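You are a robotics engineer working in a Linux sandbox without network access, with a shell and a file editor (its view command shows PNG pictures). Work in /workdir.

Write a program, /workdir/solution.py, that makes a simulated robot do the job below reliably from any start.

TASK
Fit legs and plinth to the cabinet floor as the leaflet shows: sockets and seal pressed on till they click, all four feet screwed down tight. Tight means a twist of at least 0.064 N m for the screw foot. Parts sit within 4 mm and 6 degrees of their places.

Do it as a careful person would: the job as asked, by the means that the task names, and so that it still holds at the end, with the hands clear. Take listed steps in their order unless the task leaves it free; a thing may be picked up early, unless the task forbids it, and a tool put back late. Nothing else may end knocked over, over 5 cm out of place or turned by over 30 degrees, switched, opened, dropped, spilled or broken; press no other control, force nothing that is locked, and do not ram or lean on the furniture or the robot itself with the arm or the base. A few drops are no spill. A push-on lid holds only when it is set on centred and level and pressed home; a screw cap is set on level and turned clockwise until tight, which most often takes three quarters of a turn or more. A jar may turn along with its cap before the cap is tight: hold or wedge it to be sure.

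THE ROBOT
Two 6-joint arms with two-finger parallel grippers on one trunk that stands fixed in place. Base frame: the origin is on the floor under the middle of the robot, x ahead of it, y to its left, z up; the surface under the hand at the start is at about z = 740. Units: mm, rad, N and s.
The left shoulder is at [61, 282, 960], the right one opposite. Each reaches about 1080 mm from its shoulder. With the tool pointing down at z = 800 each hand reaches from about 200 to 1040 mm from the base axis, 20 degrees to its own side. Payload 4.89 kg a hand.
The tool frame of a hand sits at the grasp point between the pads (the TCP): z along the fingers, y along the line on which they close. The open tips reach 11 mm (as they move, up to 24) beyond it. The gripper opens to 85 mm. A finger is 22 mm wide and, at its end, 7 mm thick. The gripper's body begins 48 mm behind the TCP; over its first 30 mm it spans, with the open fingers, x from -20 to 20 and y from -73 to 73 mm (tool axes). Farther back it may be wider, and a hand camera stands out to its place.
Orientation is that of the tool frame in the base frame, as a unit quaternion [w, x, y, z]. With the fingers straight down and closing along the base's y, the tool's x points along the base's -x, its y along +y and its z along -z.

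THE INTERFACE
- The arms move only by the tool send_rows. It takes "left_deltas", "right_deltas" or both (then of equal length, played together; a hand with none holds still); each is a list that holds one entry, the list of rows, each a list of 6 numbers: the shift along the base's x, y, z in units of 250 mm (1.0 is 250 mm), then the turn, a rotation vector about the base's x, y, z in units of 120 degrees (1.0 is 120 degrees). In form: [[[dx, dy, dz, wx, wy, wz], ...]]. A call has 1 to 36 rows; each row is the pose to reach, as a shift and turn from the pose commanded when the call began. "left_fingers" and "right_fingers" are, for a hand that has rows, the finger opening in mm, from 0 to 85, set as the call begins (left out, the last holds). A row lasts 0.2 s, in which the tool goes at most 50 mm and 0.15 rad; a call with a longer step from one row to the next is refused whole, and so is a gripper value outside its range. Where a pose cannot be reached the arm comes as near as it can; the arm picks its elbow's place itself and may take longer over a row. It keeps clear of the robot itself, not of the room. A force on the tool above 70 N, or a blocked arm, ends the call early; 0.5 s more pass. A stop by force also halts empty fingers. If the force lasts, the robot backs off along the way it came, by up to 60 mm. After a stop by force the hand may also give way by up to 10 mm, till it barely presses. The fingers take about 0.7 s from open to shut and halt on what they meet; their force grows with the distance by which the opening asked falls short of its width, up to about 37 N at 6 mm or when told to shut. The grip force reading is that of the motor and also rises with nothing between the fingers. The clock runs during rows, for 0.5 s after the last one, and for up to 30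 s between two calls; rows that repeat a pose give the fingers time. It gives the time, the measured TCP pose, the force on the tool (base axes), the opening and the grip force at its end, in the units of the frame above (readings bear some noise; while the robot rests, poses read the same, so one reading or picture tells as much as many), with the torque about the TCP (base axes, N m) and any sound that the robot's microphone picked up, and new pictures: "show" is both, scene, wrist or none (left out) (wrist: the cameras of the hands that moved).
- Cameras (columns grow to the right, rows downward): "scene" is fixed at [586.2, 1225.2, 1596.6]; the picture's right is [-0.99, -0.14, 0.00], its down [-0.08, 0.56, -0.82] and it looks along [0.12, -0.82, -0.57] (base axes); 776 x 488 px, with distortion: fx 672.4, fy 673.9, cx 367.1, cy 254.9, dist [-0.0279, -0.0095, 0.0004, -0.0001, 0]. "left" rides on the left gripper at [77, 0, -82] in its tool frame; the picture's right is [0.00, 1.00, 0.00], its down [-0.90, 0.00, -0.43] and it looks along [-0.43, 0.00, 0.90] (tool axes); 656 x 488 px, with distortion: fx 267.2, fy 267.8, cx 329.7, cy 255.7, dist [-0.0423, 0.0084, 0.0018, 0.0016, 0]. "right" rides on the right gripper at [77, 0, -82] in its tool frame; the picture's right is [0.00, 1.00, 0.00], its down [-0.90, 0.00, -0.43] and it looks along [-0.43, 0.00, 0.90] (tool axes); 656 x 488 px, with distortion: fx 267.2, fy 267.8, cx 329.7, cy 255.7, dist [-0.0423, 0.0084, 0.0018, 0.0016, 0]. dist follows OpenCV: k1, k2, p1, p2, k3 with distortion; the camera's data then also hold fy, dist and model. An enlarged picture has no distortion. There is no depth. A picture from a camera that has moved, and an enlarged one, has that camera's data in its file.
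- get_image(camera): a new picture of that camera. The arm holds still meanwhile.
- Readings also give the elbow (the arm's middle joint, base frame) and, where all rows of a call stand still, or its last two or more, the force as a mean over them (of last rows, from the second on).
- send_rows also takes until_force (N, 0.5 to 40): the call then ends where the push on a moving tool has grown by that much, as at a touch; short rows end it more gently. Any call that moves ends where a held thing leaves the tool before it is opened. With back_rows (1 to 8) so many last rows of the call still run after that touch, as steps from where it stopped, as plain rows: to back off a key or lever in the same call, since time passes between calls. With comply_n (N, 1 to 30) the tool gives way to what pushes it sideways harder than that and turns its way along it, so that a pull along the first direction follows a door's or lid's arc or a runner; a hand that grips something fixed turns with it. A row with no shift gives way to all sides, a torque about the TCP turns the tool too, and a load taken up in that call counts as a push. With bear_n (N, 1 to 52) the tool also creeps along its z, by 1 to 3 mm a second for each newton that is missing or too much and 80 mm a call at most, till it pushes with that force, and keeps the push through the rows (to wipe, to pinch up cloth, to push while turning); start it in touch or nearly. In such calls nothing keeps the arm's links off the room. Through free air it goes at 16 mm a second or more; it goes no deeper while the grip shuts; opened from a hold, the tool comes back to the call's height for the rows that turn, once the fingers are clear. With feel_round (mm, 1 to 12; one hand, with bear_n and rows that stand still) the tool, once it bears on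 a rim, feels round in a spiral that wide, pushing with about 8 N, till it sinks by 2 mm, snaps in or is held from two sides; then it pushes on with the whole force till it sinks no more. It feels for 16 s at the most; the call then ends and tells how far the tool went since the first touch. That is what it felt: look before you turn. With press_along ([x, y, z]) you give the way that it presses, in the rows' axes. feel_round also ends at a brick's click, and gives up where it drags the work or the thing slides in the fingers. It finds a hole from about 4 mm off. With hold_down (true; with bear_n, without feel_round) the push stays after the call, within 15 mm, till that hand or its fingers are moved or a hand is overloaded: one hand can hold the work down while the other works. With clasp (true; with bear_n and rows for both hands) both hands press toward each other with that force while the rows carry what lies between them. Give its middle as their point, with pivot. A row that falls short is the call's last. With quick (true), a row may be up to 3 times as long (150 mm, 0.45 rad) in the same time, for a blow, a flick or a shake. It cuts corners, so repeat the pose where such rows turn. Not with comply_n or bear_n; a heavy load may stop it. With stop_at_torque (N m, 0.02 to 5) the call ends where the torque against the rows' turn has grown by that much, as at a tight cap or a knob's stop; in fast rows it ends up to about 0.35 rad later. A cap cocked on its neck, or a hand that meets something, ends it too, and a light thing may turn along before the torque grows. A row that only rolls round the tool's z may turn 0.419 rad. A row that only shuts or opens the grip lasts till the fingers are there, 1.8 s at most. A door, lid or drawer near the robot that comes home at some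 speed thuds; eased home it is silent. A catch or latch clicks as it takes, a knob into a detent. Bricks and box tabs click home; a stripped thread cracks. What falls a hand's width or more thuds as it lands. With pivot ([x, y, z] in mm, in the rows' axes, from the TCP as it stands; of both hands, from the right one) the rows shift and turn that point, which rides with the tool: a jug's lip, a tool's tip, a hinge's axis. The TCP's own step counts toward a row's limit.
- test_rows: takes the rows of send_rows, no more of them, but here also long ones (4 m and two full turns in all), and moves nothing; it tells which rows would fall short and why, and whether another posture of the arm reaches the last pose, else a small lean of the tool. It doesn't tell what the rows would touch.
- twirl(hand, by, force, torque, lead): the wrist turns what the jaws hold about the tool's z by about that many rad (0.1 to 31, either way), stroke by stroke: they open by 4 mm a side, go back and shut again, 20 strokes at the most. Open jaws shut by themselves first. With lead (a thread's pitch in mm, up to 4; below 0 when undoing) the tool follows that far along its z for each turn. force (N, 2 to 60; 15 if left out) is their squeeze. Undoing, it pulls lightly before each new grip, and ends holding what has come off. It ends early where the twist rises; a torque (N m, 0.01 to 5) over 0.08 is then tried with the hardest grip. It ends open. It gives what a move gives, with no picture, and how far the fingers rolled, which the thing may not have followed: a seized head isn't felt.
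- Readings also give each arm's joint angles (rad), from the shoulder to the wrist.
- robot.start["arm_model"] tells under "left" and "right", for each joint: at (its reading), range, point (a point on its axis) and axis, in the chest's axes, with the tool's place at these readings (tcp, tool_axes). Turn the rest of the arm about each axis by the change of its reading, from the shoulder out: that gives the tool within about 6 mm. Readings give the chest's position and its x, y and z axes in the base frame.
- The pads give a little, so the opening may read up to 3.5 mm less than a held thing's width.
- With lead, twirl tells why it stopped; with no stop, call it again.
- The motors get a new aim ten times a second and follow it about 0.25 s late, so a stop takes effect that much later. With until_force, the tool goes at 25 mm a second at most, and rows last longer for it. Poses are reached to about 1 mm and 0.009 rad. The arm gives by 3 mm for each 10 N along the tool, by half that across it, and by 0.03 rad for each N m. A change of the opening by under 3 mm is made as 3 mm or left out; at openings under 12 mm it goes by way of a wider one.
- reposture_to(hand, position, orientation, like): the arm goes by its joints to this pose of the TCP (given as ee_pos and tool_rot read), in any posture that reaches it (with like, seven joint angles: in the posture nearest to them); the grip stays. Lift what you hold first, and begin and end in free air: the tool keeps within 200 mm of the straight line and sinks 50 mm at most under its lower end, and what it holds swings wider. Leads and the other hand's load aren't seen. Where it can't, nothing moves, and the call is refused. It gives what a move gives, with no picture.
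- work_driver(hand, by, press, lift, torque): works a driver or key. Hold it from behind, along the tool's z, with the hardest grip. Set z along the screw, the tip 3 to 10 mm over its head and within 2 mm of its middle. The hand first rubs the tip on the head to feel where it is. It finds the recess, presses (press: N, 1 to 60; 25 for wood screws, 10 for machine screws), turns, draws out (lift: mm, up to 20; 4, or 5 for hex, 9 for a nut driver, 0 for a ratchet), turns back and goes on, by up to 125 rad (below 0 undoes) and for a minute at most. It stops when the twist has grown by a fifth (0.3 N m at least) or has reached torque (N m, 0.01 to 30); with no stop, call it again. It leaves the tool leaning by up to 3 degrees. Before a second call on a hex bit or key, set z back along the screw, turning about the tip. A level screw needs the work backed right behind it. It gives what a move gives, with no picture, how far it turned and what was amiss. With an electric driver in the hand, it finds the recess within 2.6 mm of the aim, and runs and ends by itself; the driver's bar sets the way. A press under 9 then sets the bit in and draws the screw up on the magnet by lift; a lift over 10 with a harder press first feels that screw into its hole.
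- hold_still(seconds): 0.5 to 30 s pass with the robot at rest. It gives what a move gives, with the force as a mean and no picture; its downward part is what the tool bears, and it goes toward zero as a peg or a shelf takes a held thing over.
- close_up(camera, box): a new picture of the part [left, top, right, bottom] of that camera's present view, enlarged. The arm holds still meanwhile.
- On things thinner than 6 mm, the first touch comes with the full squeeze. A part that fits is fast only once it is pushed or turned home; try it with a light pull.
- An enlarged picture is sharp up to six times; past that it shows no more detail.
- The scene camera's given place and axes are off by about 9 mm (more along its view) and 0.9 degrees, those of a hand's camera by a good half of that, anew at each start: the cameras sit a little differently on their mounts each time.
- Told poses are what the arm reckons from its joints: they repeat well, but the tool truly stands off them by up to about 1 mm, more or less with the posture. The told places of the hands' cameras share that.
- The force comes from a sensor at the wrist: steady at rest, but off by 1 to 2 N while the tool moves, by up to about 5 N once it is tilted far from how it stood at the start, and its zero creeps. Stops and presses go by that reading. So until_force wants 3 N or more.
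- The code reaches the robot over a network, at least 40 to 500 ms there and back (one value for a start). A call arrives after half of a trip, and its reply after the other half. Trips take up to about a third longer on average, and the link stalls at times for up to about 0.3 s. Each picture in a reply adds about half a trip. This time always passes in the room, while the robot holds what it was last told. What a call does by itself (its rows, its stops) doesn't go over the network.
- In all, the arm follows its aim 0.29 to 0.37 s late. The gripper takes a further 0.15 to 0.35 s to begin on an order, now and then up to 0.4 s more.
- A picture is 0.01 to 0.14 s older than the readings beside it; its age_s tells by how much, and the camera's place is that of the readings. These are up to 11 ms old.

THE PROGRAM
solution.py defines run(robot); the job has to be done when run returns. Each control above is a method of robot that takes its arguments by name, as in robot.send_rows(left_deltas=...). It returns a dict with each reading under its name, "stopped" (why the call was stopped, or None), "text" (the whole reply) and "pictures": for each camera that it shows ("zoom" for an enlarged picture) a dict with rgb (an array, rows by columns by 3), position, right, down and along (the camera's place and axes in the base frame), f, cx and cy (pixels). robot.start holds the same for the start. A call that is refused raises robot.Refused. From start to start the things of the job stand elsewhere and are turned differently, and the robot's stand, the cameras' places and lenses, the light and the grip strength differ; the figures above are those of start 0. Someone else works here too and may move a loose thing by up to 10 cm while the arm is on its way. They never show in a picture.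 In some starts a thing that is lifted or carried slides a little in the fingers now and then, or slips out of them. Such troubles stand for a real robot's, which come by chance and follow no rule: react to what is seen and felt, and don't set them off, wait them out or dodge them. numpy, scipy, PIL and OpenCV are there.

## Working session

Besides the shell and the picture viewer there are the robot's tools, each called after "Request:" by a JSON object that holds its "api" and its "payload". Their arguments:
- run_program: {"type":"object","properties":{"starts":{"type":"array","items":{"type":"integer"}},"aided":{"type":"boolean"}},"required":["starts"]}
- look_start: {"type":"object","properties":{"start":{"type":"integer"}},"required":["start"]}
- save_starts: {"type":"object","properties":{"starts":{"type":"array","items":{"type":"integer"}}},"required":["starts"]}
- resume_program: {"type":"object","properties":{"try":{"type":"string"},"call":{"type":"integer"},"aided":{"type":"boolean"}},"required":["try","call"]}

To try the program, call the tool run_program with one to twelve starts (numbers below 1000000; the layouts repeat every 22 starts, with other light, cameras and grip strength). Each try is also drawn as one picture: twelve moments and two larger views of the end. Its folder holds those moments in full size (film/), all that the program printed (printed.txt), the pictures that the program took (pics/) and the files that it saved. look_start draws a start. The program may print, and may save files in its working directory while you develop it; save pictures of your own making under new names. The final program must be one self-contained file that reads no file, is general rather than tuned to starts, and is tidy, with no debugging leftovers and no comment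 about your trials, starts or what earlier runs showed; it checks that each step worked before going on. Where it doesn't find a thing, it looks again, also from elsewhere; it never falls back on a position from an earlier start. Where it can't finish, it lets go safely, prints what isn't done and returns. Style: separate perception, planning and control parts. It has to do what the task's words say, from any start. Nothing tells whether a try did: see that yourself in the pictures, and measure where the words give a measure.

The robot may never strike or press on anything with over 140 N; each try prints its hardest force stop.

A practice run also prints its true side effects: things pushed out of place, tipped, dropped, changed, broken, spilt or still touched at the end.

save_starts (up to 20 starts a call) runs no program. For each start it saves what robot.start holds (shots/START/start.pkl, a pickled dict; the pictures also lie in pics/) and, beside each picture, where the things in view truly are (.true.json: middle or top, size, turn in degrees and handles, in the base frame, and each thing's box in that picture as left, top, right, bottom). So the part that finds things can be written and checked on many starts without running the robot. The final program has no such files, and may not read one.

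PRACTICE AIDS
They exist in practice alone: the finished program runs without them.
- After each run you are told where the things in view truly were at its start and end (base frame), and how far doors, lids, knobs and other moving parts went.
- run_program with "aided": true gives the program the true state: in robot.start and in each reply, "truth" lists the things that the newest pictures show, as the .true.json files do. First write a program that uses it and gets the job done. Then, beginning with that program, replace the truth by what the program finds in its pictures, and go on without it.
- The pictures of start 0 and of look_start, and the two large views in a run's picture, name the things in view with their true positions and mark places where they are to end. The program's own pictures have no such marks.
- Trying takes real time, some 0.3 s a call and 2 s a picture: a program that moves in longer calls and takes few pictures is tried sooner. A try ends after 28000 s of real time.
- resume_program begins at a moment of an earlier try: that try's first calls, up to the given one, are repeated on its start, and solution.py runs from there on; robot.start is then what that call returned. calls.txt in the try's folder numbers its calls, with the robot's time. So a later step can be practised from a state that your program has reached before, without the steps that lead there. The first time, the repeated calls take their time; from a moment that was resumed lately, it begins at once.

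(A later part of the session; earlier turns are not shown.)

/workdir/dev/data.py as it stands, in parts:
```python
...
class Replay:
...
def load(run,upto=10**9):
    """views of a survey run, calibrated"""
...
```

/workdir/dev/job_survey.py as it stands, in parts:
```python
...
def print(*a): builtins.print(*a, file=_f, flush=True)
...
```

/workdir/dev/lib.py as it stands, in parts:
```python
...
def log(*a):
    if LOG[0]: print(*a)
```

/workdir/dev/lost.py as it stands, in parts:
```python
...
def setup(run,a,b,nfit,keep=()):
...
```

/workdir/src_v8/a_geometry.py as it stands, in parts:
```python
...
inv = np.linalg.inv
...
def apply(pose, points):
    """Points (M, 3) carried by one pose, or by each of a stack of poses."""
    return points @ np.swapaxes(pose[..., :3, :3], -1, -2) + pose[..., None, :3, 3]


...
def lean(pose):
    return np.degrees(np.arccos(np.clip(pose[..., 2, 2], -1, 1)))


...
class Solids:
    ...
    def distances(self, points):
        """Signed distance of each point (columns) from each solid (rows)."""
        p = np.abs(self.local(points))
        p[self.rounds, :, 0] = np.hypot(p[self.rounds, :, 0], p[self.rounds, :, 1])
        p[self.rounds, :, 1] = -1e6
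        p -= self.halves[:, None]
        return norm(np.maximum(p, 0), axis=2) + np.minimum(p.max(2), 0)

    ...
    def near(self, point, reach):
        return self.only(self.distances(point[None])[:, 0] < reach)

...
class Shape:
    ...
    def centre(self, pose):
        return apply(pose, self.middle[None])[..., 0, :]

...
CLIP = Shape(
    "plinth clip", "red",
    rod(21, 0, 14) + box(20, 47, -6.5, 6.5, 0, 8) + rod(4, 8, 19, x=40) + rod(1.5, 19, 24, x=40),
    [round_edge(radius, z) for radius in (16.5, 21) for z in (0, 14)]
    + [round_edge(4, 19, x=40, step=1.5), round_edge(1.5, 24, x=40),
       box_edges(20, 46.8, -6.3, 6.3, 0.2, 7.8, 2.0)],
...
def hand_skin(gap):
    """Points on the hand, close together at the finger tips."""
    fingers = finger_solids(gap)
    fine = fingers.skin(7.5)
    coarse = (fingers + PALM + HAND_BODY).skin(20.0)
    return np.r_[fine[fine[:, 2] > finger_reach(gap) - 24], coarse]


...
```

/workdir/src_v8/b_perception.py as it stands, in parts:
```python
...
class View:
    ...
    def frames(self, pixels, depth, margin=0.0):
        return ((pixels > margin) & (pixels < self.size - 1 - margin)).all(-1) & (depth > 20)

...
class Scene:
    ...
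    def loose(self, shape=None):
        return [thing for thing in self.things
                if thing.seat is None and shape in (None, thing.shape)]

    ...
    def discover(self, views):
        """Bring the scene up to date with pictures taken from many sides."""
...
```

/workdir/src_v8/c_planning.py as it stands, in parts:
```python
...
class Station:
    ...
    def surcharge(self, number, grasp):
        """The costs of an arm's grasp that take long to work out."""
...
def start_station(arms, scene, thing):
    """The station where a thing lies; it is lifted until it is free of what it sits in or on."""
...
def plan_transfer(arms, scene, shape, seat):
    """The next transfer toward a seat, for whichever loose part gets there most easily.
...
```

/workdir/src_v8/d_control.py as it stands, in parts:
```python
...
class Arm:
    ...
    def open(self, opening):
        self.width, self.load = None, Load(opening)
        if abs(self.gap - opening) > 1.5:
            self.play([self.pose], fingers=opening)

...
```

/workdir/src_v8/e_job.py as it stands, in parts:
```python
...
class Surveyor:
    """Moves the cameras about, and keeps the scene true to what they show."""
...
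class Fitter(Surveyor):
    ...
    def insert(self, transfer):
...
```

```bash
cd /workdir && grep -n -E "^(leg|screw|plinth)|touch h|calibr|survey|search|TROUBLE|DROP|floor|off seat" runs/022_start104/dev.txt | head -90
```

```text
1:DROPS {'screw foot': 0}
2:floor [' 74:0.60/-179', ' 98:0.81/1', ' 28:0.57/1', ' 25:0.50/180', ' 16:0.33/1', ' 10:0.30/-180', ' 17:0.35/-179', ' 26:0.44/1', '-14:0.16/-170', '-12:0.18/11', '-25:0.10/-171', ' -7:0.19/9', '  1:0.26/-179', ' -5:0.21/2', '-22:0.13/-137', '-13:0.18/42', ' -9:0.20/34', ' -3:0.23/34', '-18:0.16/-146', ' -8:0.20/-146', '  5:0.31/-180', ' 10:0.36/1', ' -0:0.25/146', ' -5:0.21/-33', ' 41:0.44/179', '125:0.89/-1', ' 22:0.45/179', ' 41:0.56/-1', ' 12:0.31/-0', ' 10:0.30/180', '  2:0.26/180', ' 47:0.53/-1', '  9:0.29/179', ' 44:0.46/-1', ' -9:0.21/-34', '-13:0.19/146', '-20:0.15/161', ' -4:0.22/-18', '-12:0.19/-17', '  5:0.30/162', ' 34:0.41/-0', ' 29:0.38/179', '-15:0.19/180', '-11:0.21/-1', '  4:0.28/16', ' -7:0.21/16', ' -2:0.23/-165', '-11:0.20/-165']
3:calibrated right 5 [ 0.75 -2.88 -0.84] [795.57  70.24 769.55]
4:calibrated left 5 [-3.62  0.07  1.65] [795.91  69.04 768.73]
5:  floor q 0.81/1489 d[-0.2  0.7  0.1] r[ 0.  -0.  -0.1]
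22:leg socket 0 [70 s]: left from [671. 469. 773.] tilt 0 cost 0.4 
30:  touch h 8.0 [ 0.2 -0.6] [ 0.1 -0.1  0.8]
37:  off seat d[-0.4  0.2  0. ] r[ 0.  0. -0.]
38:leg socket 1 [174 s]: left from [671. 369. 773.] tilt 0 cost 0.0 
48:  touch h 6.2 [ 0.8 -0.1] [ 0.   0.1 -1.1]
54:  off seat d[-0.   0.4  0. ] r[ 0.   0.  -0.1]
55:leg socket 2 [238 s]: left from [756. 369. 772.] tilt 0 cost 0.1 
63:  touch h 5.9 [ 0.3 -0.2] [ 0.6  0.1 -4.2]
69:  off seat d[-1.   0.7  0. ] r[ 0.   0.  -0.2]
70:leg socket 3 [304 s]: left from [761. 515. 766.] tilt 0 cost 0.3 
78:  touch h 7.6 [0.7 0.1] [ 1.3 -0.8 -1.2]
84:  off seat d[-0.6 -0.3  0. ] r[0. 0. 0.]
85:leg tube 0 [378 s]: left from [865. 337. 801.] tilt 10 cost 0.1 
93:  touch h 20.5 [0. 0.] [-0.2  0.1 -0.1]
98:  off seat d[-2.8 -0.8  0.7] r[ 0.1  0.  -1. ]
99:leg tube 1 [449 s]: left from [703. 265. 802.] tilt 0 cost 0.0 
107:  touch h 20.2 [ 0.  -0.4] [-0.3  0.   0.4]
112:  off seat d[-1.9 -0.7  0.8] r[ 0.1  0.2 -0.1]
113:leg tube 2 [501 s]: left from [927. 306. 802.] tilt 0 cost 0.0 
121:  touch h 20.9 [ 0.2 -0.3] [-0.3 -0.1  0.2]
125:  off seat d[-2.   1.2  0.6] r[ 0.1  0.3 -1.6]
126:leg tube 3 [584 s]: left from [922. 384. 804.] tilt 0 cost 0.0 
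134:  touch h 0.6 [ 0.1 -0.5] [-0.1  0.2  1.1]
136:  off seat d[-1.1  1.1  0.6] r[ 0.1  0.5 -0.4]
137:plinth clip 0 [632 s]: left from [779. 277. 763.] tilt 10 cost 3.5 
144:  touch h -0.9 [-0.2 -0.4] [-0.4  0.3  1.7]
146:  off seat d[-2.5  0.   0.3] r[ 0.4 -0.1  0.1]
147:plinth clip 1 [696 s]: right from [ 903. -232.  763.] tilt 0 cost 10.0 rest
155:plinth clip 1 [778 s]: left from [777.  69. 782.] tilt 0 cost 3.5 
162:  touch h 0.1 [ 0.1 -0.3] [-0.7 -0.1  3.2]
164:  off seat d[-1.3 -0.5  0.4] r[ 0.6  0.  -1.3]
165:screw foot 0 [841 s]: right from [ 646. -122.  769.] tilt 0 cost 0.0 
170:DROP screw foot [649.8, -120.0, 915.6] 873.7
172:TROUBLE the right hand has lost what it held 877.6
173:  search [ 649. -119.  897.] ['screw foot']
175:screw foot 0 [897 s]: right from [ 648. -122.  769.] tilt 0 cost 0.0 
183:  touch h 0.7 [ 0.3 -0.2] [-0.5  0.   1.5]
193:  off seat d[-2.4  2.   0.5] r[ 0.2  0.3 -0.1]
194:screw foot 1 [1072 s]: left from [ 690. -224.  769.] tilt 0 cost 0.0 
202:  touch h -0.3 [0.3 0.3] [ 0.4 -0.1  0.4]
212:  off seat d[-0.3  0.3 -0.5] r[0.4 0.  0.1]
213:screw foot 2 [1262 s]: right from [ 824. -130.  769.] tilt 0 cost 0.0 
221:  touch h 0.8 [-0.1  0.1] [-0.4  0.5  0.9]
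231:  off seat d[-2.1  2.4  0.4] r[-0.   0.1  0.1]
232:screw foot 3 [1440 s]: right from [ 816. -226.  769.] tilt 10 cost 0.3 
240:  touch h 4.2 [ 0.1 -0.1] [-0.2  0.3  1.6]
249:TROUBLE the leg tube is not where it was thought to be 1553.3
257:  survey ['screw foot']
258:  floor q 0.81/577 d[-0.7  1.2  0. ] r[-0.  -0.  -0.3]
262:leg tube 3 [1672 s]: right from [ 751. -181.  802.] tilt 50 cost 11.8 rest
267:TROUBLE there is no free way for the right arm 1715.7
272:leg tube 3 [1750 s]: right from [746.  89. 819.] tilt 0 cost 0.0 
274:TROUBLE the right arm was stopped on its way 1760.0
275:leg tube 3 [1760 s]: right from [746.  89. 819.] tilt 0 cost 0.0 
278:TROUBLE the right arm was stopped on its way 1763.0
279:leg tube 3 [1763 s]: right from [746.  89. 819.] tilt 0 cost 0.0 
281:TROUBLE the right arm was stopped on its way 1765.9
282:leg tube 3 [1766 s]: right from [746.  89. 819.] tilt 0 cost 0.0 
284:TROUBLE the right arm was stopped on its way 1768.8
285:leg tube 3 [1769 s]: right from [746.  89. 819.] tilt 0 cost 0.0 
287:TROUBLE the right arm was stopped on its way 1771.7
288:leg tube 3 [1772 s]: right from [746.  89. 819.] tilt 0 cost 0.0 
290:TROUBLE the right arm was stopped on its way 1774.6
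```

```bash
cd /workdir && sed -n '/^class Scene/,$p' src/b_perception.py
```

```text
class Scene:
    """Where things are believed to be."""

    REGION = (-215, -600, -30), (330, 600, 146)

    def __init__(self, floor):
        self.floor = Thing(FLOOR, floor)
        self.leaflet = None
        self.things = []
        self.missed = []   # places where a thing has been looked for in vain
        self.spurned = []  # tool poses at which a hand has failed to take hold

    def loose(self, shape=None):
        return [thing for thing in self.things
                if thing.seat is None and shape in (None, thing.shape)]

    def fitted(self, shape=None):
        return [thing for thing in self.things
                if thing.seat is not None and shape in (None, thing.shape)]

    def missing(self):
        """The shapes of the parts whose place is not known."""
        return [shape for shape, seats in SEATS.items()
                for _ in seats[sum(thing.shape is shape for thing in self.things):]]

    def vacant(self):
        """The seats that are still to be filled, in the leaflet's order."""
        filled = [(thing.shape, thing.seat) for thing in self.fitted()]
        return [(shape, number) for shape, seats in SEATS.items() for number in range(len(seats))
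                if (shape, number) not in filled]

    def seat(self, shape, number):
        """Where a part belongs; the seal's place is on the board, wherever that stands."""
        boards = self.fitted(BOARD) if shape is SEAL else []
        base = boards[0].pose @ inv(SEATS[BOARD][0]) if boards else self.floor.pose
        return base @ SEATS[shape][number]

    def place(self, thing):
        """Where on the floor a fitted part belongs."""
        return thing.shape.twin_near(self.floor.pose @ SEATS[thing.shape][thing.seat], thing.pose)

    def astray(self, limits):
        """The fitted parts that are off their places by more than their shapes' limits."""
        return [thing for shape, limit in limits.items() for thing in self.fitted(shape)
                if np.any(np.greater(shape.differs(thing.pose, self.place(thing)), limit))]

    def rise_over_seat(self, thing, number):
        """How high a thing is over a seat; infinite if it is not in line with it."""
        seat = self.seat(thing.shape, number)
        offset = thing.centre - thing.shape.centre(seat)
        in_line = norm(offset[:2]) < 6 and thing.shape.differs(thing.pose, seat)[1] < 6
        return offset[2] if in_line and offset[2] > -5 else np.inf

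    def marks(self, shape, number):
        """The host of a part, with those of its edge points that lie where the part enters."""
        zone = JOINTS[shape].zone.moved(self.seat(shape, number))
        edges = [(host, apply(host.pose, host.shape.edges[:, :3]))
                 for host in [self.floor] + self.fitted()]
        found = [(host, points[zone.distance(points) < 0]) for host, points in edges]
        return max(found, key=lambda pair: len(pair[1]))

    def furniture(self):
        """What stands fixed, or the room in which the leaflet may stand while it is not found."""
        fixed = (BENCH + TRAY + FIXTURES).moved(self.floor.pose)
        if self.leaflet:
            return fixed + self.leaflet.solids
        return fixed + box(200, 495, -600, 600, -90, 240).moved(self.floor.pose)

    def obstacles(self, but=None):
        return self.furniture() + joined(thing.solids for thing in [self.floor] + self.things
                                         if thing is not but)

    def headroom(self):
        """The room in which a thing may stand unseen, and which an empty hand keeps out of."""
        return box(-400, 700, -800, 800, -400, 112).moved(self.floor.pose)

    def refit(self, thing, views, slack, guesses=(), reaches=((3, 1.5, 1), (7, 4, 2, 1.5, 1))):
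        """Fit a thing anew, near to where it is believed to be or to other guesses."""
        others = self.obstacles(thing).near(thing.centre, thing.shape.radius + 150).grown(-1)
        fits = [fit_edges(thing.shape, guess, views, others, rounds, slack)
                for guess in (thing.pose, *guesses) for rounds in reaches]
        return max(fits,
                   key=lambda fit: fit.quality * fit.samples ** 0.15 + 0.05 * (fit is fits[0]))

    def gone(self, things, views):
        """Those of the things that near views should show in their places, but do not."""
        gone = []
        for thing in things:
            near = [view for view in best_views(views, thing.centre)
                    if norm(view.eye - thing.centre) < 440]
            fit = self.refit(thing, near, (1.5, 0.03),
                             reaches=[(3, 1.5) if thing.seat is None else (6, 3, 1.5)])
            doubted = any(norm(thing.centre - place) < 4 for place in self.missed)
            if fit.samples > 60 and fit.quality < 0.45: log("   watch", thing.shape.name, thing.seat, thing.centre.round(), f"{fit.quality:.2f}/{fit.samples}")  # DEV
            if fit.samples > 60 and fit.quality < 0.25 and not doubted:
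                gone.append(thing)
        return gone

    def forget(self, thing):
        self.things.remove(thing)
        self.missed.append(thing.centre)

    def follow_floor(self, views):
        """The tray lies loose; if it has been shifted, the floor and its parts have gone along."""
        floor, views = self.floor, best_views(views, self.floor.centre, 6)
        slack, reaches = (30, 30, 0.05, 1e-4, 1e-4, 0.1), [(14, 8, 4, 2)]
        fit = self.refit(floor, views, slack, reaches=reaches)
        log(f"  floor q {fit.quality:.2f}/{fit.samples}", diff(FLOOR, floor.pose, fit.pose))  # DEV
        if fit.quality < 0.35:
            around = [floor.pose @ shift(x, y) @ turn("z", yaw)
                      for x, y, yaw in grid(range(-48, 49, 16), range(-48, 49, 16), (-6, 0, 6))]
            fit = self.refit(floor, views, slack, around, reaches)
            log(f"  floor q {fit.quality:.2f}/{fit.samples}", diff(FLOOR, floor.pose, fit.pose))  # DEV
        shifted = norm(floor.skin - apply(fit.pose, FLOOR.skin), axis=1).max() > 5
        if shifted and fit.quality > 0.38 and fit.samples > 150:
            self.move_floor(fit.pose)

    def move_floor(self, pose):
        move = pose @ inv(self.floor.pose)
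        for thing in [self.floor] + self.fitted():
            thing.pose = move @ thing.pose

    def gauge(self, views):
        """Measure the floor and the plinth in the same pictures; tell whether they show.

        What the arm and its camera are off by then hardly enters the plinth's place on the floor.
        """
        base = self.refit(Thing(BASE, self.floor.pose), views, (3, 3, 2, 0.002, 0.002, 0.02))
        log(f"  base q {base.quality:.2f}/{base.samples}", diff(FLOOR, self.floor.pose, base.pose))  # DEV
        if base.quality < 0.35:
            return False
        self.move_floor(base.pose)
        for board in self.fitted(BOARD):
            fit = self.refit(board, views, (3, 3, 0.5, 0.01, 0.02, 0.1))
            log(f"  gauge board q {fit.quality:.2f}/{fit.samples}", diff(BOARD, self.place(board), fit.pose))  # DEV
            if fit.quality < 0.35:
                return False
            board.pose = fit.pose
        for seal in self.fitted(SEAL):
            seal.pose = self.seat(SEAL, 0)
        return True

    def gauge_clip(self, clip, view):
        """Measure how far a fitted clip is turned on its tube; tell whether it shows."""
        place = self.place(clip)
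        fit = self.refit(clip, [view], (2, 2, 0.3, 0.004, 0.004, 0.05),
                         [place @ turn("z", yaw) for yaw in range(-12, 13, 3)], [(3, 1.5, 1, 1)])
        log(f"  gauge clip {clip.seat} q {fit.quality:.2f}/{fit.samples}", diff(CLIP, place, fit.pose))  # DEV
        snap("pin", view, CLIP, fit.pose)  # DEV
        if fit.quality > 0.35:
            clip.pose = place @ turn("z", heading(inv(place) @ fit.pose))
        return fit.quality > 0.35 or fit.samples < 50

    def find_seated(self, views):
        """A part that is nowhere else to be found may sit on the seat that is next in turn."""
        for shape, number in self.vacant()[:1]:
            thing = Thing(shape, self.seat(shape, number))
            if shape in self.missing() and all(norm(thing.centre - other.centre) > 20
                                               for other in self.loose(shape)):
                fit = self.refit(thing, best_views(views, thing.centre), (2, 0.03),
                                 [shift(z=rise) @ thing.pose for rise in (5, 10, 15)])
                log(f"  seated? {shape.name} q {fit.quality:.2f}/{fit.samples}", diff(shape, thing.pose, fit.pose))  # DEV
                if fit.quality > 0.5 + 0.08 * shape.long:
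                    self.things.append(Thing(shape, fit.pose))

    def discover(self, views):
        """Bring the scene up to date with pictures taken from many sides."""
        floor = self.floor.pose
        for view in views:
            view.tray = tray_colour(view, floor)
        views = [view for view in views if view.tray is not None]
        if not self.leaflet:
            pose = find_leaflet(views, floor)
            self.leaflet = None if pose is None else Thing(LEAFLET, pose)
        for thing in self.gone([thing for thing in self.things if not thing.fast], views):
            self.forget(thing)
        known = joined(thing.solids for thing in [self.leaflet, *self.things] if thing)
        self.things += find_things(self.missing(), views, floor, self.REGION, known)
        self.find_seated(views)
```

```bash
cd /workdir && cat > /tmp/t6.py <<'E'
import sys; sys.path.insert(0,'/workdir/dev')
from lost import *
def rng(run,t0,t1):
    L=pickle.load(open(f'runs/{run}/log.pkl','rb')); clock=0; out=[]
    for n,(name,kw,r) in enumerate(L):
        clock=r.get('clock',clock)
        if name=='get_image' and t0<clock<t1: out.append(n)
    return out[0],out[-1]
run='022_start120'
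sc,views,truth=setup(run,*rng(run,783,799.95),9); sc.discover(views)
R=Replay('runs/'+run); F=Surveyor(R); F.scene=sc
np.set_printoptions(precision=1,suppress=True)
for t in sc.loose(): print(t.shape.name, apply(inv(sc.floor.pose),t.centre[None]), lean(t.pose))
pickle.dump([(t.shape.name,t.pose,t.seat) for t in sc.things]+[('floor',sc.floor.pose,None),('leaflet',sc.leaflet.pose,None)],open('/tmp/sc120.pkl','wb'))
clip=sc.loose(CLIP)[0]; print(clip.pose)
st=start_station(F.arms,sc,clip)
print('finite',np.isfinite(st.costs).sum(1), st.costs.shape)
ok=[(n,g,st.surcharge(n,g)) for n,g in zip(*np.nonzero(np.isfinite(st.costs)))]
print([(n,g,round(c,1),round(180-lean(st.tools[g])),st.grasps.widths[g]) for n,g,c in ok if c<np.inf])
print(plan_transfer(F.arms,sc,CLIP,1))
E
OMP_NUM_THREADS=1 python3 /tmp/t6.py; ls runs/022_start120 | head -20; ls runs/022_start120/pics | tail -5
```

```text
  found plinth seal [806.1  83.  890. ] lean 23 q 0.70
  found plinth clip [937.3 313.5 767.4] lean 90 q 0.64
  found screw foot [796.9 121.6 881. ] lean 84 q 0.41
  found screw foot [844.   80.6 907.8] lean 158 q 0.37
plinth seal [[-38.9 -36.  120.8]] 22.801244127185107
plinth clip [[ 92.3 194.5  -1.8]] 89.66068668599932
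screw foot [[-48.2   2.6 111.8]] 84.23608581895115
screw foot [[ -1.  -38.4 138.6]] 158.0822358474526
[[ -0.3  -0.1   0.9 929.9]
 [  0.9   0.3   0.3 297.9]
 [ -0.3   1.    0.  771.3]
 [  0.    0.    0.    1. ]]
finite [139   0] (2, 754)
[]
None
calls.txt
dev.txt
film
film.png
log.pkl
pics
printed.txt
s001_look_socket.jpg
s002_hand_socket.jpg
s003_hand_socket.jpg
s004_host_floor.jpg
s005_look_socket.jpg
s006_hand_socket.jpg
s007_hand_socket.jpg
s008_host_floor.jpg
s009_look_socket.jpg
s010_hand_socket.jpg
s011_hand_socket.jpg
s012_host_floor.jpg
s013_look_socket.jpg
459_left.png
461_left.json
461_left.png
463_left.json
463_left.png
```

```bash
cd /workdir && cat dev/test_fallen.py; cat >> /tmp/t6.py <<'E'
st=start_station(F.arms,sc,clip)
for n,g in zip(*np.nonzero(np.isfinite(st.costs))):
    tool=st.tools[g]; w=st.grasps.widths[g]
    pts=apply(tool,hand_skin(w)); d=st.near.distances(pts).min(1)
    pts=apply(tool,hand_skin(w+8)); d2=st.near.distances(pts).min(1)
    if d.min()>-3: print(g,w,round(180-lean(tool)),'close dir',tool[:3,1],d.min().round(1),d2.min().round(1),st.near.frames[d2.argmin()][:3,3]-sc.floor.pose[:3,3],st.near.halves[d2.argmin()])
E
OMP_NUM_THREADS=1 python3 /tmp/t6.py | tail -30
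```

```text
"""planning from fallen poses"""
import sys; sys.argv,args=sys.argv[:1],sys.argv[1:]
from mock import *
from scipy.spatial import ConvexHull
def rests_of(shape):
    """stable resting turns by convex hull"""
    pts=np.concatenate(list(shape.solids.corners())); rng=np.random.default_rng(0)
    P=shape.middle+rng.uniform(-1,1,(200000,3))*shape.radius; com=P[(shape.solids.distance(P)<0)&(shape.bore.distance(P)>0)].mean(0)
    h=ConvexHull(pts); out=[]
    for eq,tri in zip(h.equations,h.simplices):
        n=eq[:3]; foot=com-(n@com+eq[3])*n; A=pts[tri]
        w=np.linalg.lstsq(np.r_[A.T,np.ones((1,3))],np.r_[foot,1],rcond=None)[0]
        if w.min()>-0.02 and all(np.degrees(np.arccos(np.clip(n@(t[:3,:3]@m),-1,1)))>16 for m,_ in out for t in shape.twins()):
            out.append((n,-(n@com+eq[3])))
    return [(spin(Rotation.align_vectors(-UP,n)[0].as_rotvec()),h) for n,h in out]
if __name__=='__main__':
  run=args[0]; names=args[1:]
  for shape in SEATS:
    if names and not any(n in shape.name for n in names): continue
    for rest,h in rests_of(shape):
        res=[]
        for k,(x,y,z,yaw) in enumerate([(40,230,TRAY_Z,20),(20,-230,TRAY_Z,170),(-20,0,0,100),(0,520,BENCH_Z,0)] if shape is not BOARD else [(0,225,TRAY_Z,0),(0,-240,TRAY_Z,170),(0,-240,TRAY_Z,10),(0,520,BENCH_Z,0)]):
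            M=Mock(run); F=Dry(M); F.scene=sc=scene_of(run); F.out=[]
            while sc.vacant()[0][0] is not shape:
                sh,seat=sc.vacant()[0]; t=sc.loose(sh)[0]; t.pose=sc.seat(sh,seat); t.seat=seat
            t=sc.loose(shape)[0]
            for o in sc.loose():
                if o is not t and (shape is BOARD or not o.shape.long): sc.things.remove(o)
            pose=turn('z',yaw)@rest@shift(*-shape.middle); pose=shift(x,y,z-apply(pose,np.concatenate(list(shape.solids.corners())))[:,2].min())@pose
            t.pose=sc.floor.pose@pose
            if sc.obstacles(t).distance(t.skin).min()<-2: res.append('clash'); continue
            t0=time.time(); F.fill(shape,0); res.append(' '.join(o for o in F.out if o[0] not in 'gxv^' or ':' in o).replace('no way is found to bring a ','NOWAY ')[:60]+' %.0fs'%(time.time()-t0))
        print(shape.name,'lean %.0f'%lean(rest),'up',rest[2,:3].round(1),'h %.0f'%h,res,flush=True)
  found plinth seal [806.1  83.  890. ] lean 23 q 0.70
  found plinth clip [937.3 313.5 767.4] lean 90 q 0.64
  found screw foot [796.9 121.6 881. ] lean 84 q 0.41
  found screw foot [844.   80.6 907.8] lean 158 q 0.37
plinth seal [[-38.9 -36.  120.8]] 22.801244127185107
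plinth clip [[ 92.3 194.5  -1.8]] 89.66068668599932
screw foot [[-48.2   2.6 111.8]] 84.23608581895115
screw foot [[ -1.  -38.4 138.6]] 158.0822358474526
[[ -0.3  -0.1   0.9 929.9]
 [  0.9   0.3   0.3 297.9]
 [ -0.3   1.    0.  771.3]
 [  0.    0.    0.    1. ]]
finite [139   0] (2, 754)
[]
None
```

View /workdir/runs/022_start120/pics/461_left.png

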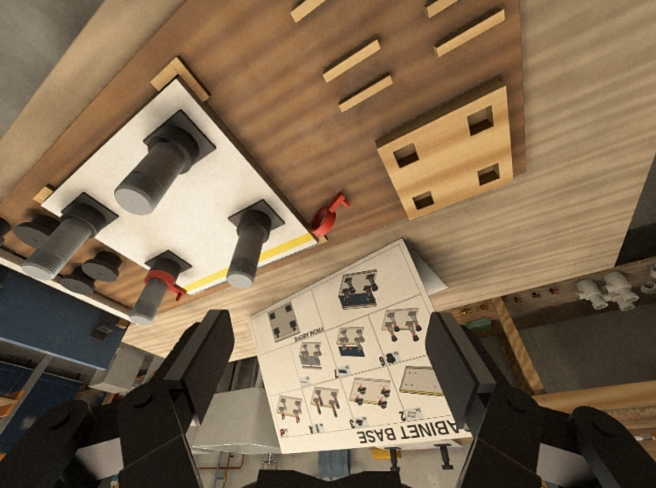

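```bash
cd /workdir && for d in runs/01[689]* runs/02*; do n=$(grep -c "left the tool" $d/dev.txt); dr=$(grep -c "^DROP " $d/dev.txt); nw=$(grep -c "no way is found" $d/dev.txt); last=$(grep -E "^(All parts|Not done|Stopped)" $d/printed.txt | tail -1 | cut -c1-60); lt=$(grep "^TROUBLE" $d/dev.txt | tail -1 | cut -c9-70); echo "$(basename $d) slip=$n inj=$dr noway=$nw | $last | $( [ "${last:0:3}" != All ] && echo $lt)"; done
```

```text
016_start44 slip=0 inj=0 noway=1 | Not done: plinth seal 1 | no plinth seal is to be found 2229.3
016_start45 slip=0 inj=0 noway=0 | All parts are fitted. | 
016_start46 slip=0 inj=0 noway=0 |  | 
016_start47 slip=0 inj=0 noway=0 | All parts are fitted. | 
016_start48 slip=1 inj=0 noway=0 | Not done: plinth board 1, plinth seal 1 | the hand did not get hold of the plinth board 3332.8
016_start49 slip=0 inj=0 noway=0 | All parts are fitted. | 
016_start50 slip=0 inj=0 noway=0 |  | 
016_start51 slip=0 inj=0 noway=0 | All parts are fitted. | 
016_start52 slip=0 inj=0 noway=0 | Not done: leg socket 1, leg socket 2, leg socket 3, leg sock | 
016_start53 slip=0 inj=0 noway=0 | Not done: plinth seal 1 | no plinth seal is to be found 2219.2
016_start54 slip=0 inj=0 noway=0 | Not done: leg socket 1, leg socket 2, leg socket 3, leg sock | no leg socket is to be found 951.0
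016_start55 slip=0 inj=0 noway=0 | Not done: leg socket 1, leg socket 2, leg socket 3, leg sock | 
018_start56 slip=2 inj=0 noway=0 | Not done: plinth seal 1 | the hand did not get hold of the plinth seal 2052.8
018_start57 slip=0 inj=0 noway=0 | All parts are fitted. | 
018_start58 slip=0 inj=0 noway=0 | All parts are fitted. | 
018_start59 slip=0 inj=0 noway=0 | All parts are fitted. | 
018_start60 slip=0 inj=0 noway=0 | All parts are fitted. | 
018_start61 slip=1 inj=0 noway=0 | Not done: leg tube 4, plinth clip 1, plinth clip 2, screw fo | no leg tube is to be found 1122.9
018_start62 slip=0 inj=0 noway=0 | All parts are fitted. | 
018_start63 slip=0 inj=0 noway=0 | All parts are fitted. | 
018_start64 slip=0 inj=0 noway=0 | All parts are fitted. | 
018_start65 slip=0 inj=0 noway=0 | All parts are fitted. | 
018_start66 slip=0 inj=0 noway=0 | All parts are fitted. | 
018_start68 slip=1 inj=0 noway=0 | All parts are fitted. | 
019_start48 slip=0 inj=0 noway=0 | All parts are fitted. | 
019_start52 slip=0 inj=0 noway=0 | All parts are fitted. | 
019_start53 slip=0 inj=0 noway=0 | All parts are fitted. | 
019_start54 slip=0 inj=0 noway=0 | All parts are fitted. | 
019_start55 slip=0 inj=0 noway=0 | All parts are fitted. | 
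019_start56 slip=0 inj=0 noway=0 | All parts are fitted. | 
019_start59 slip=0 inj=0 noway=0 | All parts are fitted. | 
019_start61 slip=0 inj=0 noway=0 | All parts are fitted. | 
019_start65 slip=0 inj=0 noway=0 | All parts are fitted. | 
019_start69 slip=0 inj=0 noway=0 | All parts are fitted. | 
019_start70 slip=0 inj=0 noway=0 | All parts are fitted. | 
019_start72 slip=0 inj=0 noway=0 | All parts are fitted. | 
020_start73 slip=0 inj=2 noway=0 | All parts are fitted. | 
020_start74 slip=0 inj=2 noway=0 | All parts are fitted. | 
020_start75 slip=1 inj=2 noway=0 | All parts are fitted. | 
020_start76 slip=0 inj=2 noway=0 | Not done: plinth seal 1 is not fitted. | no plinth seal is to be found 2248.8
020_start77 slip=0 inj=2 noway=7 | Not done: plinth board 1 is not fitted, plinth seal 1 is not | no way is found to bring a plinth board to its place 1941.2
020_start78 slip=2 inj=2 noway=0 | Not done: plinth seal 1 is not fitted. | no plinth seal is to be found 2300.4
020_start79 slip=0 inj=2 noway=0 | Not done: plinth seal 1 is not fitted. | no plinth seal is to be found 2228.9
020_start80 slip=0 inj=1 noway=0 | Not done: leg socket 4 is not fitted, leg tube 1 is not fitt | no leg socket is to be found 846.6
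020_start81 slip=0 inj=2 noway=0 | All parts are fitted. | 
020_start82 slip=0 inj=2 noway=0 | All parts are fitted. | 
020_start83 slip=0 inj=2 noway=0 | All parts are fitted. | 
020_start84 slip=4 inj=2 noway=0 | All parts are fitted. | 
021_start101 slip=0 inj=1 noway=0 | All parts are fitted. | 
021_start102 slip=0 inj=1 noway=0 | Not done: plinth seal 1 is not fitted. | the plinth seal is not where it was thought to be 2624.4
021_start119 slip=0 inj=1 noway=0 | All parts are fitted. | 
021_start85 slip=0 inj=1 noway=0 | All parts are fitted. | 
021_start86 slip=1 inj=1 noway=0 | All parts are fitted. | 
021_start89 slip=0 inj=1 noway=0 | All parts are fitted. | 
021_start90 slip=2 inj=1 noway=0 | All parts are fitted. | 
021_start91 slip=1 inj=1 noway=0 | Not done: plinth seal 1 is not fitted. | the plinth seal is not where it was thought to be 2589.6
021_start94 slip=0 inj=1 noway=0 | All parts are fitted. | 
021_start96 slip=0 inj=1 noway=8 | Not done: leg tube 4 is not fitted, plinth clip 1 is not fit | no way is found to bring a leg tube to its place 898.6
021_start97 slip=0 inj=1 noway=0 | All parts are fitted. | 
021_start98 slip=0 inj=1 noway=0 | All parts are fitted. | 
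022_start103 slip=0 inj=1 noway=0 | Not done: plinth seal 1 is not fitted. | the hand did not get hold of the plinth seal 2357.0
022_start104 slip=0 inj=1 noway=0 | Not done: leg tube 4 is not fitted, screw foot 4 is not fitt | the right arm was stopped on its way 1774.6
022_start108 slip=0 inj=1 noway=0 | Not done: plinth seal 1 is not fitted. | the plinth seal does not lie as was thought 2375.8
022_start110 slip=0 inj=1 noway=0 | Not done: plinth seal 1 is not fitted. | no plinth seal is to be found 2335.2
022_start111 slip=1 inj=1 noway=0 | Not done: plinth seal 1 is not fitted. | the plinth seal does not lie as was thought 2328.6
022_start112 slip=0 inj=1 noway=0 | Not done: plinth seal 1 is not fitted. | the plinth seal is not where it was thought to be 2666.7
022_start113 slip=2 inj=1 noway=0 | All parts are fitted. | 
022_start115 slip=0 inj=1 noway=0 | Not done: plinth seal 1 is not fitted. | no plinth seal is to be found 2887.9
022_start116 slip=2 inj=1 noway=0 | Not done: plinth seal 1 is not fitted. | the hand did not get hold of the plinth seal 2490.1
022_start118 slip=0 inj=1 noway=0 | Not done: plinth seal 1 is not fitted. | the plinth seal does not lie as was thought 2659.5
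022_start120 slip=1 inj=1 noway=7 | Not done: plinth clip 2 is not fitted, screw foot 1 is not f | no way is found to bring a plinth clip to its place 900.3
022_start124 slip=0 inj=1 noway=0 | Not done: plinth seal 1 is not fitted. | the plinth seal does not lie as was thought 2679.3
```

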